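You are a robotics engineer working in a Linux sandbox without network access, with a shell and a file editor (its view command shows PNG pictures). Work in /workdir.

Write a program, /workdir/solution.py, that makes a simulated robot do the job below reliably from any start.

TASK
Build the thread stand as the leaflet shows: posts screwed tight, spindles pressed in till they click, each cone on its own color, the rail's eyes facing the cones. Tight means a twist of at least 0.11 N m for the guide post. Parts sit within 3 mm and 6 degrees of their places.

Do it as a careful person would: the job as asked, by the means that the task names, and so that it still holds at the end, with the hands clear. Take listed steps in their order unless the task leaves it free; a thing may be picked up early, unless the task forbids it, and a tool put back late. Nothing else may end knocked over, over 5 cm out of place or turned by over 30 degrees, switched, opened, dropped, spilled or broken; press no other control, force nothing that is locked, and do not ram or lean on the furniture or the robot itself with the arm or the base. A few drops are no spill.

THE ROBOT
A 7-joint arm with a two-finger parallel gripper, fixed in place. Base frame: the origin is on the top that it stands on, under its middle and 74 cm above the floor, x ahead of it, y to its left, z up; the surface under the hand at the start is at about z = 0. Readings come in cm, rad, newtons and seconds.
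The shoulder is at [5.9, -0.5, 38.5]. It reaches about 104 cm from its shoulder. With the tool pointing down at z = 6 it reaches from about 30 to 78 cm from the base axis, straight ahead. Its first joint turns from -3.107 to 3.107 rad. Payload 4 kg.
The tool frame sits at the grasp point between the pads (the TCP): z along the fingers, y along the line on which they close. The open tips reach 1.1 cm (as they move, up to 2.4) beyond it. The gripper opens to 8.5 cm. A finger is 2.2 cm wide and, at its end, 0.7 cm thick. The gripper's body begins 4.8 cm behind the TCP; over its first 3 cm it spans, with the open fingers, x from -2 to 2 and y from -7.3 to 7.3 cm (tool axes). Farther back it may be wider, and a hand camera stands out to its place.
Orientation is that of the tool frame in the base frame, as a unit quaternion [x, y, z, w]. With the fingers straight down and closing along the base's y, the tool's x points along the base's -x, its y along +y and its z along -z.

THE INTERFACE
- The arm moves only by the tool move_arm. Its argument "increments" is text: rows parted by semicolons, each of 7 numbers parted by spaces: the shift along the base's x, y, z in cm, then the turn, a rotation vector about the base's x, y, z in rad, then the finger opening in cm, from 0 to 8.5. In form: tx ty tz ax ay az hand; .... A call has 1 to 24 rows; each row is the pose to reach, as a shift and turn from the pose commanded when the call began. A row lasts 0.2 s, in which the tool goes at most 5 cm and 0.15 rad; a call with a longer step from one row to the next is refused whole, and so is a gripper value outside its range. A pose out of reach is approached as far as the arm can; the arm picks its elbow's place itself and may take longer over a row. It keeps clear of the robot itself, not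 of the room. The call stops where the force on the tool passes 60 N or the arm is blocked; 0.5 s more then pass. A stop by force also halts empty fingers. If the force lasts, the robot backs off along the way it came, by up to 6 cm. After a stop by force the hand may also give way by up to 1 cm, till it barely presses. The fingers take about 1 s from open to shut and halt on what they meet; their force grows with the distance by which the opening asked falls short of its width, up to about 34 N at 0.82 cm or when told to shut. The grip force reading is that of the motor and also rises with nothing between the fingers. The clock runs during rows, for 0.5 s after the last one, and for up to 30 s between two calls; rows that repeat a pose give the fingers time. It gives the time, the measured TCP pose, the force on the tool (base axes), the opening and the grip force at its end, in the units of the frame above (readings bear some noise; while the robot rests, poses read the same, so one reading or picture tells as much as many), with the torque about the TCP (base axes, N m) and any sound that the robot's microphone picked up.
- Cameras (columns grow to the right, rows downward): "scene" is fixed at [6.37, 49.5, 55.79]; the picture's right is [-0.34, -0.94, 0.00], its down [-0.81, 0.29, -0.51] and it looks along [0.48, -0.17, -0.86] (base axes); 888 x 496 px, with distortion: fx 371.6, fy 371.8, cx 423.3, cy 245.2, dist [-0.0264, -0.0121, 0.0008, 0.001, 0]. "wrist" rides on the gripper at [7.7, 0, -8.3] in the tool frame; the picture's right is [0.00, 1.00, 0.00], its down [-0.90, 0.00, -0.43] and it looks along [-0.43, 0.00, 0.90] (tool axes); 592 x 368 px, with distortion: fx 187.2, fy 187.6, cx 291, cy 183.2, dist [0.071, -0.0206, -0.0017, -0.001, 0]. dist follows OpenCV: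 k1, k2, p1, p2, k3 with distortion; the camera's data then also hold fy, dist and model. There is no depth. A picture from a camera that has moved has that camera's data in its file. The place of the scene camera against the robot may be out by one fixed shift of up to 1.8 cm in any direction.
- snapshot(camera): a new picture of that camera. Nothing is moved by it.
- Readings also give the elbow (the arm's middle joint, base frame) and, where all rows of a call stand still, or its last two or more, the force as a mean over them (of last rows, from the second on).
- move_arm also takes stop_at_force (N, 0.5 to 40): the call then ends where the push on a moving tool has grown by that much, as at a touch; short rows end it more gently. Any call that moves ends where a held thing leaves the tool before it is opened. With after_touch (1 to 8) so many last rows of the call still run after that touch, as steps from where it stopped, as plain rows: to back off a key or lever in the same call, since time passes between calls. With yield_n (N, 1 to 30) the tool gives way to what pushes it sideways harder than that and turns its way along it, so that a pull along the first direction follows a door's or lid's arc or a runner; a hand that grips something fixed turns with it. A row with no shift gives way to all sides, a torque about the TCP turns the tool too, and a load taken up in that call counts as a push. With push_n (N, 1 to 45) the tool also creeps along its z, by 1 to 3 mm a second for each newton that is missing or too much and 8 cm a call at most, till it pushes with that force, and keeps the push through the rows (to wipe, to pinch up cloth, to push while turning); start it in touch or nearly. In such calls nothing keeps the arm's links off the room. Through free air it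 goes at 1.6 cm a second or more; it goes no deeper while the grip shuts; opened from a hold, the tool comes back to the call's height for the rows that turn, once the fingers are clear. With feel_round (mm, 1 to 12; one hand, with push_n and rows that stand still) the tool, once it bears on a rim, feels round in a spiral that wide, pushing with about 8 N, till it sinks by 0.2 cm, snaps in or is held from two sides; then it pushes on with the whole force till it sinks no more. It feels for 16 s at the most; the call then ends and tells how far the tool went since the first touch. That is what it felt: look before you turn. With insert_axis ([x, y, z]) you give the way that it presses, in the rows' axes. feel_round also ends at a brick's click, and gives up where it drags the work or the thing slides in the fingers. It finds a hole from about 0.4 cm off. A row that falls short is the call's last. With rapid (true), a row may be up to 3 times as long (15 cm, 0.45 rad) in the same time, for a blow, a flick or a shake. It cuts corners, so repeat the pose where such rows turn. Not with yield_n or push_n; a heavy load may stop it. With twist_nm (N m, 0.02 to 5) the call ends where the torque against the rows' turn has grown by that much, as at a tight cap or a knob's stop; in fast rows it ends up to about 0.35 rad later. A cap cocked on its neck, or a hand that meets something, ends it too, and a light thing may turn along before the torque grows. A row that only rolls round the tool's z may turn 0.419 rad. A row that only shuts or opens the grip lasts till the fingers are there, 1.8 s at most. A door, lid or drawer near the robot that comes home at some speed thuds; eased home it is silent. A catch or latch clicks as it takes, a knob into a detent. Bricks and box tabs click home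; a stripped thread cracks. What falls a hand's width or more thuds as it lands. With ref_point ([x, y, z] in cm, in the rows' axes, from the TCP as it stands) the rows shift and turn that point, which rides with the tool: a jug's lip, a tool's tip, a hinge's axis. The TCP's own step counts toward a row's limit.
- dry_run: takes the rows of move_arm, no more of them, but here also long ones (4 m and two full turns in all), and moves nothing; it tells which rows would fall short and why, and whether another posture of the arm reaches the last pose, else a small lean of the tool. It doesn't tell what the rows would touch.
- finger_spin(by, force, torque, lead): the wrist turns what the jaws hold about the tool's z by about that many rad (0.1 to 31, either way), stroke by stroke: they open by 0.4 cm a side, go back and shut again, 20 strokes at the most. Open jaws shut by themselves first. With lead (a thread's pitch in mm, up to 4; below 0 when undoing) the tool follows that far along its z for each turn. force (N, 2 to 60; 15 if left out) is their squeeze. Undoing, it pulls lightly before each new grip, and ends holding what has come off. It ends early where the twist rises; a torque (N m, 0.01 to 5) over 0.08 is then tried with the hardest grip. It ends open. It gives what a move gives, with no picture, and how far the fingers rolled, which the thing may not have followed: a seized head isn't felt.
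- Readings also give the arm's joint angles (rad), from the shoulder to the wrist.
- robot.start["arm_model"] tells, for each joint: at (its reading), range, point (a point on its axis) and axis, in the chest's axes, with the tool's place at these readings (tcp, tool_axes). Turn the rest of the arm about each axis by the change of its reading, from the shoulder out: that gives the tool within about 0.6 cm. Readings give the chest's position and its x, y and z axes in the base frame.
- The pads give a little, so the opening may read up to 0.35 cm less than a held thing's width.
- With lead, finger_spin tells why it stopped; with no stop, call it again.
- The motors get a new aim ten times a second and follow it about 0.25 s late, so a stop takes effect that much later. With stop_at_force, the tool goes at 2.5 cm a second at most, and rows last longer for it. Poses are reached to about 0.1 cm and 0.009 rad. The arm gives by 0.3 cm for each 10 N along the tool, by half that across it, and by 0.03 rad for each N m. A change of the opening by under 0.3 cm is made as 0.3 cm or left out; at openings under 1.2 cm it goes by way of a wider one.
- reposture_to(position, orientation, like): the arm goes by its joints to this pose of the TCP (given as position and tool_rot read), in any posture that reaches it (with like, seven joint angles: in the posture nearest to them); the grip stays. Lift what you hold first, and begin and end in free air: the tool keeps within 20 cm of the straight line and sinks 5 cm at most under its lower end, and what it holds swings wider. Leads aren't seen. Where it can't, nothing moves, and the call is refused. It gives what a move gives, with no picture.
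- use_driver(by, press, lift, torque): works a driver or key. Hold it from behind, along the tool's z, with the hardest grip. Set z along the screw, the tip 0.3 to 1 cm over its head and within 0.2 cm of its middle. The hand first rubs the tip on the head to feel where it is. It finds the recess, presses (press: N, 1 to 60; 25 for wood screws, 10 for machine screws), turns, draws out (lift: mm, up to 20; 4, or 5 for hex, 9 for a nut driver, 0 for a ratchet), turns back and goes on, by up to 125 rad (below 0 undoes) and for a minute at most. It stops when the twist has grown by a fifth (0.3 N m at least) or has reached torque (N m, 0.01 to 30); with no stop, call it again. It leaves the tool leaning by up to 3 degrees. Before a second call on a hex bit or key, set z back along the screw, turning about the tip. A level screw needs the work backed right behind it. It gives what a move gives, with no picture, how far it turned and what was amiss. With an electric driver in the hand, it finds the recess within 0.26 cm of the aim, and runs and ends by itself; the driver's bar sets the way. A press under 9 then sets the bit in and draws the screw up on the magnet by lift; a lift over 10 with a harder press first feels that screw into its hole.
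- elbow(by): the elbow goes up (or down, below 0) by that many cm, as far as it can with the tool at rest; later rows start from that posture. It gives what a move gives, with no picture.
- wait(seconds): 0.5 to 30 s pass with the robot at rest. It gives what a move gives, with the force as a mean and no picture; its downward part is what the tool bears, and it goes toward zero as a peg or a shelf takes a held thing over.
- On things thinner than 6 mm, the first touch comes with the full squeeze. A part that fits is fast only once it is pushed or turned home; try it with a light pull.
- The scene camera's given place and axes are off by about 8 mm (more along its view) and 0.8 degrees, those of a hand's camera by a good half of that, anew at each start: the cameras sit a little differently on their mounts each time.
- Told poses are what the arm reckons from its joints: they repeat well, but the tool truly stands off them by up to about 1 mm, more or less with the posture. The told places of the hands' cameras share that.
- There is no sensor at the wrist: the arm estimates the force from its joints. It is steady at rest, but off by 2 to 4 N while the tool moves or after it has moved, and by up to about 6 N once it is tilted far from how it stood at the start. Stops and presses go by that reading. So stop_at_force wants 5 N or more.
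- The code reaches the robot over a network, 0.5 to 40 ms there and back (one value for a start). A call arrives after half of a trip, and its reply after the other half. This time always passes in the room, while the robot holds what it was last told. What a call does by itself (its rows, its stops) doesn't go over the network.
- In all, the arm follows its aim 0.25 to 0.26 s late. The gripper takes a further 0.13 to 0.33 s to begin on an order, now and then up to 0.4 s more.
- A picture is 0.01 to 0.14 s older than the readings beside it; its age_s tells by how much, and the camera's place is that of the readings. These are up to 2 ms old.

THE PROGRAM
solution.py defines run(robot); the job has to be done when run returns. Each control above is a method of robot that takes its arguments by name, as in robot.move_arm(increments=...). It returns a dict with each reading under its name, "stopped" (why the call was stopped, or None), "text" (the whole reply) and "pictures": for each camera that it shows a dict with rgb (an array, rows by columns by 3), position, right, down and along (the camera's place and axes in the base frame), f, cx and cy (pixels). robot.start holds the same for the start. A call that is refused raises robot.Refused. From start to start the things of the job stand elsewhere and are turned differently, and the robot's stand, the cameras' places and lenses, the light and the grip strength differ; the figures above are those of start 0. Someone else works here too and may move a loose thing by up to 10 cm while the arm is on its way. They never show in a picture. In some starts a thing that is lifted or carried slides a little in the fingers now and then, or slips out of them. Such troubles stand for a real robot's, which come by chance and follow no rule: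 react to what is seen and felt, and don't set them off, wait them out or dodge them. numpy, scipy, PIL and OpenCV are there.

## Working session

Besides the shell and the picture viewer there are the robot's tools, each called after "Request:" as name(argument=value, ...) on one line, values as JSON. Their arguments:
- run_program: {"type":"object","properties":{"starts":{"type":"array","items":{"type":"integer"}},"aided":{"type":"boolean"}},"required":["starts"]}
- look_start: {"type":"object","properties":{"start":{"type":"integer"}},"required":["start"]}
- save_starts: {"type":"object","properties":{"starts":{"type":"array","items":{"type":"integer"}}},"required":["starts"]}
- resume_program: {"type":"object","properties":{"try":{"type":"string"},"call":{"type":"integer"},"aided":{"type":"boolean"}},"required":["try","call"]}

Start 0 reads:
time_s: 0.0
position: [53.24, 12.09, 27.86]
tool_rot: [-0.001, 1.0, 0.0, 0.0]
contact_force: [0.0, 0.0, 0.0]
wrist_torque: [0.0, 0.0, 0.0]
grip_width: 8.53
grip_force: 0.1
joint angles: [-0.192, 0.658, -0.735, 1.539, 0.469, 1.127, 2.501]
elbow: [30.8, -5.51, 71.99]
chest position: [-0.0, -0.01, 38.49]
chest axes: [[1.0, 0.0004, 0.0], [-0.0004, 1.0, 0.0], [0.0, 0.0, 1.0]]
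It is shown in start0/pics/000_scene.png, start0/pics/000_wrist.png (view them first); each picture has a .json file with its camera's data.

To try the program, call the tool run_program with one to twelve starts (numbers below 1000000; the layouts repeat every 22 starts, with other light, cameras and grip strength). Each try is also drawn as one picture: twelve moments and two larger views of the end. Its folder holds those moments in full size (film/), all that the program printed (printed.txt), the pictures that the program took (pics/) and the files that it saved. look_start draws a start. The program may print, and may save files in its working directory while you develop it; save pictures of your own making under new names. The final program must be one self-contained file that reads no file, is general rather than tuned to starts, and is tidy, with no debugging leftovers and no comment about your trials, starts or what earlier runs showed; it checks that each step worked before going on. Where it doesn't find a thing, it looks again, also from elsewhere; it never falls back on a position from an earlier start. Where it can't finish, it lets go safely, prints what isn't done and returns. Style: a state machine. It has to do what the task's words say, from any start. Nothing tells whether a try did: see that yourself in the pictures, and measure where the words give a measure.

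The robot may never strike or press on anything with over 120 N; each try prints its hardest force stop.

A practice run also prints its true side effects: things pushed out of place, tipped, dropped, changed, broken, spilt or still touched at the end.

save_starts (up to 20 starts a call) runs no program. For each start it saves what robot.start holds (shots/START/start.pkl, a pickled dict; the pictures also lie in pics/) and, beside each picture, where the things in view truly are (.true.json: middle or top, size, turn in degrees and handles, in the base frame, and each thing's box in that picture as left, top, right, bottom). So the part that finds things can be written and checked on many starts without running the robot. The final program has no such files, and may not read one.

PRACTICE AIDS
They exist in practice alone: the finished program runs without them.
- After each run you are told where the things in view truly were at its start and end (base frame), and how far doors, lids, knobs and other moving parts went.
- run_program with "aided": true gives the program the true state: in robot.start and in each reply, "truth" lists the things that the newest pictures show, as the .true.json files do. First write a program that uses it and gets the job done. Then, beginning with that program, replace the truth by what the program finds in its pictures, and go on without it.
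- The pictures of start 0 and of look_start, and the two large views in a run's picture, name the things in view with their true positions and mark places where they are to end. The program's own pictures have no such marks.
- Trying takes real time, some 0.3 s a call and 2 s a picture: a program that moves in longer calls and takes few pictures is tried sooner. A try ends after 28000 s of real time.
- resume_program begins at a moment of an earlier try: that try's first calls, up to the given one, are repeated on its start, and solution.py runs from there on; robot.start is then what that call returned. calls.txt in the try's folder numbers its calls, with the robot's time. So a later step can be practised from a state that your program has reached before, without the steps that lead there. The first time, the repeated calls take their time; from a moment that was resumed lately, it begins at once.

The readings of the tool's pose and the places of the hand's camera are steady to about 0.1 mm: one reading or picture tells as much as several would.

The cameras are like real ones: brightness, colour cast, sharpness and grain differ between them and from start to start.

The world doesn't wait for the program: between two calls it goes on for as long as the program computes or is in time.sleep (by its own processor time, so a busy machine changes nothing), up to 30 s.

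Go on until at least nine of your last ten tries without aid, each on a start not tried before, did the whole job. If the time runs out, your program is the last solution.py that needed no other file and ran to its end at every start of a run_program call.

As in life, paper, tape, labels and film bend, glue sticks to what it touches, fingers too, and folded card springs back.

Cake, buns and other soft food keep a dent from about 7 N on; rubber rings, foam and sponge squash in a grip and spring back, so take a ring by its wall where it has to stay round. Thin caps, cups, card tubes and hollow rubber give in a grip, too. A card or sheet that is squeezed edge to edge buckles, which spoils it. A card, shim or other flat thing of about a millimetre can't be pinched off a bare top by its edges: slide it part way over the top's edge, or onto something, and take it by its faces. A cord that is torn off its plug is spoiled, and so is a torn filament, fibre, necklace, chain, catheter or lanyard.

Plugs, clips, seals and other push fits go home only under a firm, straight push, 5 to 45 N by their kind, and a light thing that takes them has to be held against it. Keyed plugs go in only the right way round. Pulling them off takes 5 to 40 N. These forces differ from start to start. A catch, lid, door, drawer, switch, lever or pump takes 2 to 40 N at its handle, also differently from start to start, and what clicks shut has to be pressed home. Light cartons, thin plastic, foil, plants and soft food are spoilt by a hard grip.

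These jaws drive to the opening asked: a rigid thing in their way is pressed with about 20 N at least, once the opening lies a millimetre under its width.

```bash
cd /workdir; ls -laR . | head -50; cat start0/pics/*.json; nproc; free -g; python3 -V; python3 -c "import cv2, scipy, numpy; print(cv2.__version__, scipy.__version__, numpy.__version__)"
```

```text
.:
total 16
drwxr-xr-x  4 agent agent 4096 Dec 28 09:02 .
drwxr-xr-x 22 root  root  4096 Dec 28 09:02 ..
drwxr-xr-x  2 agent agent 4096 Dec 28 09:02 pics
drwxr-xr-x  3 agent agent 4096 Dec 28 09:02 start0

./pics:
total 8
drwxr-xr-x 2 agent agent 4096 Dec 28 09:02 .
drwxr-xr-x 4 agent agent 4096 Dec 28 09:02 ..

./start0:
total 12
drwxr-xr-x 3 agent agent 4096 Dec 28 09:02 .
drwxr-xr-x 4 agent agent 4096 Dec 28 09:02 ..
drwxr-xr-x 2 agent agent 4096 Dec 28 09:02 pics

./start0/pics:
total 1016
drwxr-xr-x 2 agent agent   4096 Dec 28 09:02 .
drwxr-xr-x 3 agent agent   4096 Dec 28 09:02 ..
-rw-r--r-- 1 agent agent    271 Jan  1  1970 000_scene.json
-rw-r--r-- 1 agent agent 746854 Jan  1  1970 000_scene.png
-rw-r--r-- 1 agent agent    269 Jan  1  1970 000_wrist.json
-rw-r--r-- 1 agent agent 270731 Jan  1  1970 000_wrist.png
{"position": [6.37, 49.5, 55.79], "right": [-0.3399, -0.9404, 0.0], "down": [-0.8095, 0.2926, -0.5089], "along": [0.4786, -0.173, -0.8608], "f": 371.6, "cx": 423.3, "cy": 245.2, "fy": 371.8, "dist": [-0.0264, -0.0121, 0.0008, 0.001, 0], "model": "radial", "age_s": 0.105}{"position": [45.48, 12.0, 36.14], "right": [-0.0019, 1.0, 0.0011], "down": [0.9036, 0.0012, 0.4284], "along": [0.4284, 0.0018, -0.9036], "f": 187.2, "cx": 291.0, "cy": 183.2, "fy": 187.6, "dist": [0.071, -0.0206, -0.0017, -0.001, 0], "model": "radial", "age_s": 0.089}2
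               total        used        free      shared  buff/cache   available
Mem:               3           0           3           0           0           3
Swap:              0           0           0
Python 3.13.15
4.12.0 1.16.1 2.3.5
```

View /workdir/start0/pics/000_scene.png

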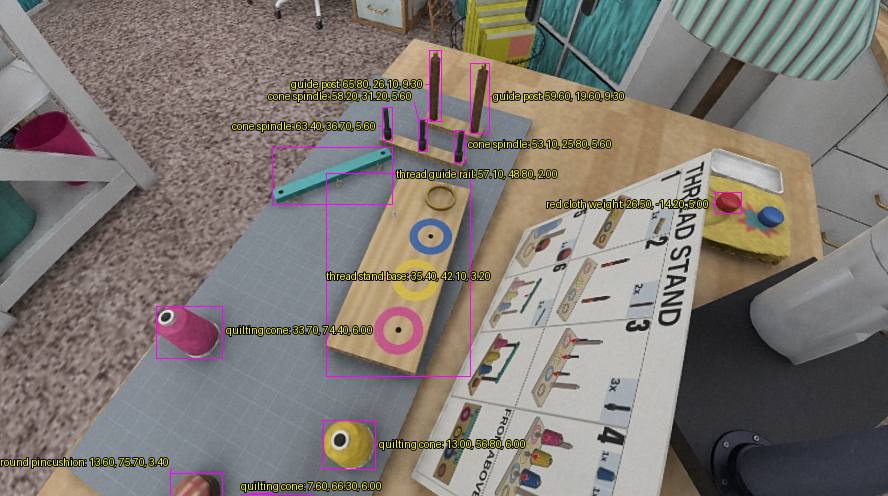

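View /workdir/start0/pics/000_wrist.png

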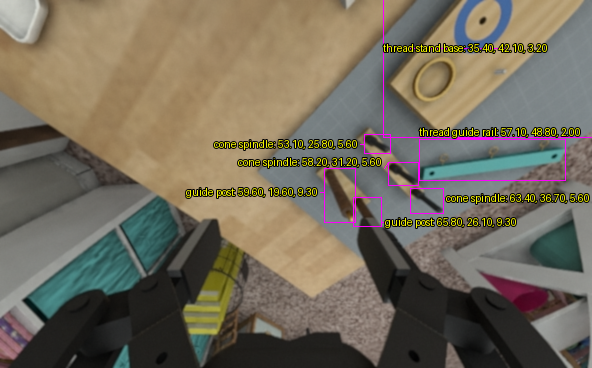

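Request:
save_starts(starts=[0,1,2,3,4,5,6,7,8,9,10,11,12,13,14,15,16,17,18,19])

```text
shots/0: start.pkl, pics/000_scene.true.json, pics/000_wrist.true.json
shots/1: start.pkl, pics/000_scene.true.json, pics/000_wrist.true.json
shots/2: start.pkl, pics/000_scene.true.json, pics/000_wrist.true.json
shots/3: start.pkl, pics/000_scene.true.json, pics/000_wrist.true.json
shots/4: start.pkl, pics/000_scene.true.json, pics/000_wrist.true.json
shots/5: start.pkl, pics/000_scene.true.json, pics/000_wrist.true.json
shots/6: start.pkl, pics/000_scene.true.json, pics/000_wrist.true.json
shots/7: start.pkl, pics/000_scene.true.json, pics/000_wrist.true.json
shots/8: start.pkl, pics/000_scene.true.json, pics/000_wrist.true.json
shots/9: start.pkl, pics/000_scene.true.json, pics/000_wrist.true.json
shots/10: start.pkl, pics/000_scene.true.json, pics/000_wrist.true.json
shots/11: start.pkl, pics/000_scene.true.json, pics/000_wrist.true.json
shots/12: start.pkl, pics/000_scene.true.json, pics/000_wrist.true.json
shots/13: start.pkl, pics/000_scene.true.json, pics/000_wrist.true.json
shots/14: start.pkl, pics/000_scene.true.json, pics/000_wrist.true.json
shots/15: start.pkl, pics/000_scene.true.json, pics/000_wrist.true.json
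shots/16: start.pkl, pics/000_scene.true.json, pics/000_wrist.true.json
shots/17: start.pkl, pics/000_scene.true.json, pics/000_wrist.true.json
shots/18: start.pkl, pics/000_scene.true.json, pics/000_wrist.true.json
shots/19: start.pkl, pics/000_scene.true.json, pics/000_wrist.true.json
```

Request:
look_start(start=1)

```text
time_s: 0.0
position: [53.22, 9.44, 32.12]
tool_rot: [0.0, 1.0, 0.0, 0.001]
contact_force: [0.0, 0.0, 0.0]
wrist_torque: [0.0, 0.0, 0.0]
grip_width: 8.53
grip_force: 0.0
joint angles: [-0.393, 0.712, -1.058, 1.485, 0.63, 1.312, 2.419]
elbow: [30.7, -11.21, 70.71]
chest position: [-0.01, 0.0, 38.48]
chest axes: [[1.0, 0.0, 0.0], [0.0, 1.0, 0.0], [0.0, 0.0, 1.0]]
pictures: runs/002_start1/pics/000_scene.png, runs/002_start1/pics/000_wrist.png
```

Request:
save_starts(starts=[20,21,22,23,24,25,26,27,28,29,30,31,32,33,34,35,36,37,38,39])

```text
shots/20: start.pkl, pics/000_scene.true.json, pics/000_wrist.true.json
shots/21: start.pkl, pics/000_scene.true.json, pics/000_wrist.true.json
shots/22: start.pkl, pics/000_scene.true.json, pics/000_wrist.true.json
shots/23: start.pkl, pics/000_scene.true.json, pics/000_wrist.true.json
shots/24: start.pkl, pics/000_scene.true.json, pics/000_wrist.true.json
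shots/25: start.pkl, pics/000_scene.true.json, pics/000_wrist.true.json
shots/26: start.pkl, pics/000_scene.true.json, pics/000_wrist.true.json
shots/27: start.pkl, pics/000_scene.true.json, pics/000_wrist.true.json
shots/28: start.pkl, pics/000_scene.true.json, pics/000_wrist.true.json
shots/29: start.pkl, pics/000_scene.true.json, pics/000_wrist.true.json
shots/30: start.pkl, pics/000_scene.true.json, pics/000_wrist.true.json
shots/31: start.pkl, pics/000_scene.true.json, pics/000_wrist.true.json
shots/32: start.pkl, pics/000_scene.true.json, pics/000_wrist.true.json
shots/33: start.pkl, pics/000_scene.true.json, pics/000_wrist.true.json
shots/34: start.pkl, pics/000_scene.true.json, pics/000_wrist.true.json
shots/35: start.pkl, pics/000_scene.true.json, pics/000_wrist.true.json
shots/36: start.pkl, pics/000_scene.true.json, pics/000_wrist.true.json
shots/37: start.pkl, pics/000_scene.true.json, pics/000_wrist.true.json
shots/38: start.pkl, pics/000_scene.true.json, pics/000_wrist.true.json
shots/39: start.pkl, pics/000_scene.true.json, pics/000_wrist.true.json
```

```bash
cd /workdir; ls -R shots/0 runs; cat shots/0/pics/000_scene.true.json; echo; cat shots/0/pics/000_wrist.true.json; python3 -c "
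import pickle
d=pickle.load(open('shots/0/start.pkl','rb'))
for k,v in d.items():
    if k=='pictures':
        for c,p in v.items():
            print(c,{a:(b if a!='rgb' else b.shape) for a,b in p.items()})
    else: print(k,repr(v))
"
```

```text
runs:
002_start1

runs/002_start1:
pics

runs/002_start1/pics:
000_scene.json
000_scene.png
000_wrist.json
000_wrist.png

shots/0:
pics
start.pkl

shots/0/pics:
000_scene.json
000_scene.png
000_scene.true.json
000_wrist.json
000_wrist.png
000_wrist.true.json
{"time_s": 0.0, "things": [{"name": "thread stand base", "centre": [35.4, 42.1, 3.2], "size": [33.0, 13.0, 3.8], "yaw": -37.0, "tilt": 0, "foot_top_z": [1.3, 5.1], "box": [326, 173, 470, 376]}, {"name": "quilting cone", "centre": [33.7, 74.4, 6.0], "size": [5.4, 5.1, 9.4], "yaw": -74.0, "tilt": 0, "foot_top_z": [1.3, 10.7], "box": [156, 306, 222, 358]}, {"name": "quilting cone", "centre": [13.0, 56.8, 6.0], "size": [5.4, 5.1, 9.4], "yaw": 27.0, "tilt": 0, "foot_top_z": [1.3, 10.7], "box": [323, 420, 375, 469]}, {"name": "quilting cone", "centre": [7.6, 66.3, 6.0], "size": [5.4, 5.1, 9.4], "yaw": 170.0, "tilt": 0, "foot_top_z": [1.3, 10.7], "box": [241, 494, 312, 559]}, {"name": "thread guide rail", "centre": [57.1, 48.8, 2.0], "size": [23.2, 4.5, 1.3], "yaw": -81.0, "tilt": 0, "foot_top_z": [1.3, 2.6], "box": [272, 147, 392, 204]}, {"name": "round pincushion", "centre": [13.6, 75.7, 3.4], "size": [4.4, 4.4, 4.1], "yaw": -57.0, "tilt": 0, "foot_top_z": [1.3, 5.4], "box": [170, 473, 222, 519]}, {"name": "cone spindle", "centre": [63.4, 36.7, 5.6], "size": [1.6, 1.6, 8.3], "yaw": -44.0, "tilt": 0, "foot_top_z": [1.4, 9.7], "box": [382, 107, 392, 140]}, {"name": "cone spindle", "centre": [58.2, 31.2, 5.6], "size": [1.6, 1.6, 8.3], "yaw": -44.0, "tilt": 0, "foot_top_z": [1.4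, 9.7], "box": [418, 119, 427, 151]}, {"name": "cone spindle", "centre": [53.1, 25.8, 5.6], "size": [1.6, 1.6, 8.3], "yaw": -44.0, "tilt": 0, "foot_top_z": [1.4, 9.7], "box": [454, 130, 464, 163]}, {"name": "guide post", "centre": [65.8, 26.1, 9.3], "size": [1.8, 1.8, 16.0], "yaw": -44.0, "tilt": 0, "foot_top_z": [1.3, 17.3], "box": [429, 50, 441, 121]}, {"name": "guide post", "centre": [59.6, 19.6, 9.3], "size": [1.8, 1.8, 16.0], "yaw": -44.0, "tilt": 0, "foot_top_z": [1.3, 17.3], "box": [470, 63, 489, 133]}, {"name": "red cloth weight", "centre": [26.5, -14.2, 5.0], "size": [3.6, 3.6, 2.0], "yaw": -45.0, "tilt": 0, "foot_top_z": [4.0, 6.0], "box": [715, 192, 741, 213]}]}
{"time_s": 0.0, "things": [{"name": "thread stand base", "centre": [35.4, 42.1, 3.2], "size": [33.0, 13.0, 3.8], "yaw": -37.0, "tilt": 0, "foot_top_z": [1.3, 5.1], "box": [383, -46, 625, 137]}, {"name": "quilting cone", "centre": [33.7, 74.4, 6.0], "size": [5.4, 5.1, 9.4], "yaw": -74.0, "tilt": 0, "foot_top_z": [1.3, 10.7]}, {"name": "quilting cone", "centre": [13.0, 56.8, 6.0], "size": [5.4, 5.1, 9.4], "yaw": 27.0, "tilt": 0, "foot_top_z": [1.3, 10.7]}, {"name": "quilting cone", "centre": [7.6, 66.3, 6.0], "size": [5.4, 5.1, 9.4], "yaw": 170.0, "tilt": 0, "foot_top_z": [1.3, 10.7]}, {"name": "thread guide rail", "centre": [57.1, 48.8, 2.0], "size": [23.2, 4.5, 1.3], "yaw": -81.0, "tilt": 0, "foot_top_z": [1.3, 2.6], "box": [419, 139, 565, 180]}, {"name": "round pincushion", "centre": [13.6, 75.7, 3.4], "size": [4.4, 4.4, 4.1], "yaw": -57.0, "tilt": 0, "foot_top_z": [1.3, 5.4]}, {"name": "cone spindle", "centre": [63.4, 36.7, 5.6], "size": [1.6, 1.6, 8.3], "yaw": -44.0, "tilt": 0, "foot_top_z": [1.4, 9.7], "box": [410, 188, 443, 213]}, {"name": "cone spindle", "centre": [58.2, 31.2, 5.6], "size": [1.6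, 1.6, 8.3], "yaw": -44.0, "tilt": 0, "foot_top_z": [1.4, 9.7], "box": [388, 162, 418, 185]}, {"name": "cone spindle", "centre": [53.1, 25.8, 5.6], "size": [1.6, 1.6, 8.3], "yaw": -44.0, "tilt": 0, "foot_top_z": [1.4, 9.7], "box": [364, 134, 390, 153]}, {"name": "guide post", "centre": [65.8, 26.1, 9.3], "size": [1.8, 1.8, 16.0], "yaw": -44.0, "tilt": 0, "foot_top_z": [1.3, 17.3], "box": [353, 197, 381, 226]}, {"name": "guide post", "centre": [59.6, 19.6, 9.3], "size": [1.8, 1.8, 16.0], "yaw": -44.0, "tilt": 0, "foot_top_z": [1.3, 17.3], "box": [324, 168, 355, 222]}, {"name": "red cloth weight", "centre": [26.5, -14.2, 5.0], "size": [3.6, 3.6, 2.0], "yaw": -45.0, "tilt": 0, "foot_top_z": [4.0, 6.0]}]}stopped None
text 'time_s: 0.0\nposition: [53.24, 12.09, 27.86]\ntool_rot: [-0.001, 1.0, 0.0, 0.0]\ncontact_force: [0.0, 0.0, 0.0]\nwrist_torque: [0.0, 0.0, 0.0]\ngrip_width: 8.53\ngrip_force: 0.1\njoint angles: [-0.192, 0.658, -0.735, 1.539, 0.469, 1.127, 2.501]\nelbow: [30.8, -5.51, 71.99]\nchest position: [-0.0, -0.01, 38.49]\nchest axes: [[1.0, 0.0004, 0.0], [-0.0004, 1.0, 0.0], [0.0, 0.0, 1.0]]'
time_s 0.0
position [53.24, 12.09, 27.86]
tool_rot [-0.001, 1.0, 0.0, 0.0]
contact_force [0.0, 0.0, 0.0]
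wrist_torque [0.0, 0.0, 0.0]
grip_width 8.53
grip_force 0.1
joint angles [-0.192, 0.658, -0.735, 1.539, 0.469, 1.127, 2.501]
elbow [30.8, -5.51, 71.99]
chest position [-0.0, -0.01, 38.49]
chest axes [[1.0, 0.0004, 0.0], [-0.0004, 1.0, 0.0], [0.0, 0.0, 1.0]]
scene {'position': array([ 6.37, 49.5 , 55.79]), 'right': array([-0.3399, -0.9404,  0.    ]), 'down': array([-0.8095,  0.2926, -0.5089]), 'along': array([ 0.4786, -0.173 , -0.8608]), 'f': 371.6, 'cx': 423.3, 'cy': 245.2, 'fy': 371.8, 'dist': array([-0.0264, -0.0121,  0.0008,  0.001 ,  0.    ]), 'model': 'radial', 'age_s': 0.105, 'rgb': (496, 888, 3)}
wrist {'position': array([45.48, 12.  , 36.14]), 'right': array([-0.0019,  1.    ,  0.0011]), 'down': array([0.9036, 0.0012, 0.4284]), 'along': array([ 0.4284,  0.0018, -0.9036]), 'f': 187.2, 'cx': 291.0, 'cy': 183.2, 'fy': 187.6, 'dist': array([ 0.071 , -0.0206, -0.0017, -0.001 ,  0.    ]), 'model': 'radial', 'age_s': 0.089, 'rgb': (368, 592, 3)}
arm_model {'at': [-0.19251, 0.65799, -0.73461, 1.53921, 0.47037, 1.12783, 2.50036], 'range': [[-3.05433, 3.05433], [-2.19911, 2.19911], [-3.05433, 3.05433], [0.03491, 2.53073], [-3.05433, 3.05433], [-2.04204, 2.04204], [-3.05433, 3.05433]], 'point': [[6.0, 0.0, -12.83], [5.9, -0.53, 0.0], [18.4, -3.61, 16.65], [30.79, -5.55, 33.56], [45.62, 6.27, 24.88], [53.27, 12.02, 20.34], [53.25, 12.04, 3.6]], 'axis': [[0.0, 0.0, 1.0], [0.1913, 0.9815, 0.0], [-0.6002, 0.117, -0.7912], [-0.3785, 0.8299, 0.4099], [-0.7232, -0.5416, 0.4287], [-0.5992, 0.8006, 0.0005], [0.0003, -0.0003, 1.0]], 'slides': [False, False, False, False, False, False, False], 'tcp': [53.25, 12.04, -10.61], 'tool_axes': [[-1.0, -0.0012, 0.0003], [-0.0012, 1.0, 0.0003], [-0.0003, 0.0003, -1.0]]}
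```

View /workdir/runs/002_start1/pics/000_scene.png

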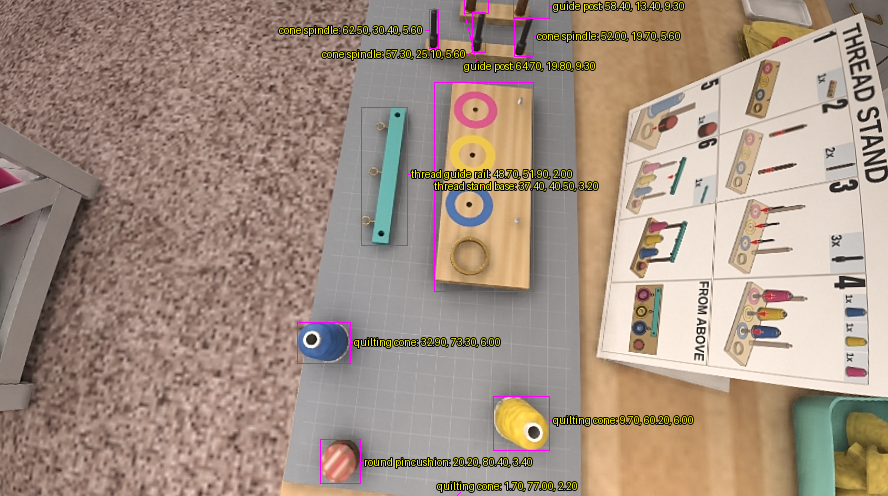

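```bash
cd /workdir; mkdir -p v; cat > mont.py <<'E'
import pickle, numpy as np, cv2, sys
def load(s): return pickle.load(open(f'shots/{s}/start.pkl','rb'))
for g,ss in enumerate([range(0,6),range(6,12),range(12,18),range(18,24)]):
    ims=[]
    for s in ss:
        im=load(s)['pictures']['scene']['rgb'][:,:,::-1].copy()
        print(s, im.shape, load(s)['pictures']['wrist']['rgb'].shape)
        im=cv2.resize(im,(888,496))
        cv2.putText(im,str(s),(10,30),0,1,(0,0,255),2)
        ims.append(im)
    cv2.imwrite(f'v/m{g}.png',np.vstack([np.hstack(ims[i:i+2]) for i in range(0,6,2)]))
E
python3 mont.py
```

```text
0 (496, 888, 3) (368, 592, 3)
1 (496, 888, 3) (368, 592, 3)
2 (496, 888, 3) (368, 592, 3)
3 (496, 888, 3) (368, 592, 3)
4 (496, 888, 3) (368, 592, 3)
5 (496, 888, 3) (368, 592, 3)
6 (496, 888, 3) (368, 592, 3)
7 (496, 888, 3) (368, 592, 3)
8 (496, 888, 3) (368, 592, 3)
9 (496, 888, 3) (368, 592, 3)
10 (496, 888, 3) (368, 592, 3)
11 (496, 888, 3) (368, 592, 3)
12 (496, 888, 3) (368, 592, 3)
13 (496, 888, 3) (368, 592, 3)
14 (496, 888, 3) (368, 592, 3)
15 (496, 888, 3) (368, 592, 3)
16 (496, 888, 3) (368, 592, 3)
17 (496, 888, 3) (368, 592, 3)
18 (496, 888, 3) (368, 592, 3)
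19 (496, 888, 3) (368, 592, 3)
20 (496, 888, 3) (368, 592, 3)
21 (496, 888, 3) (368, 592, 3)
22 (496, 888, 3) (368, 592, 3)
23 (496, 888, 3) (368, 592, 3)
```

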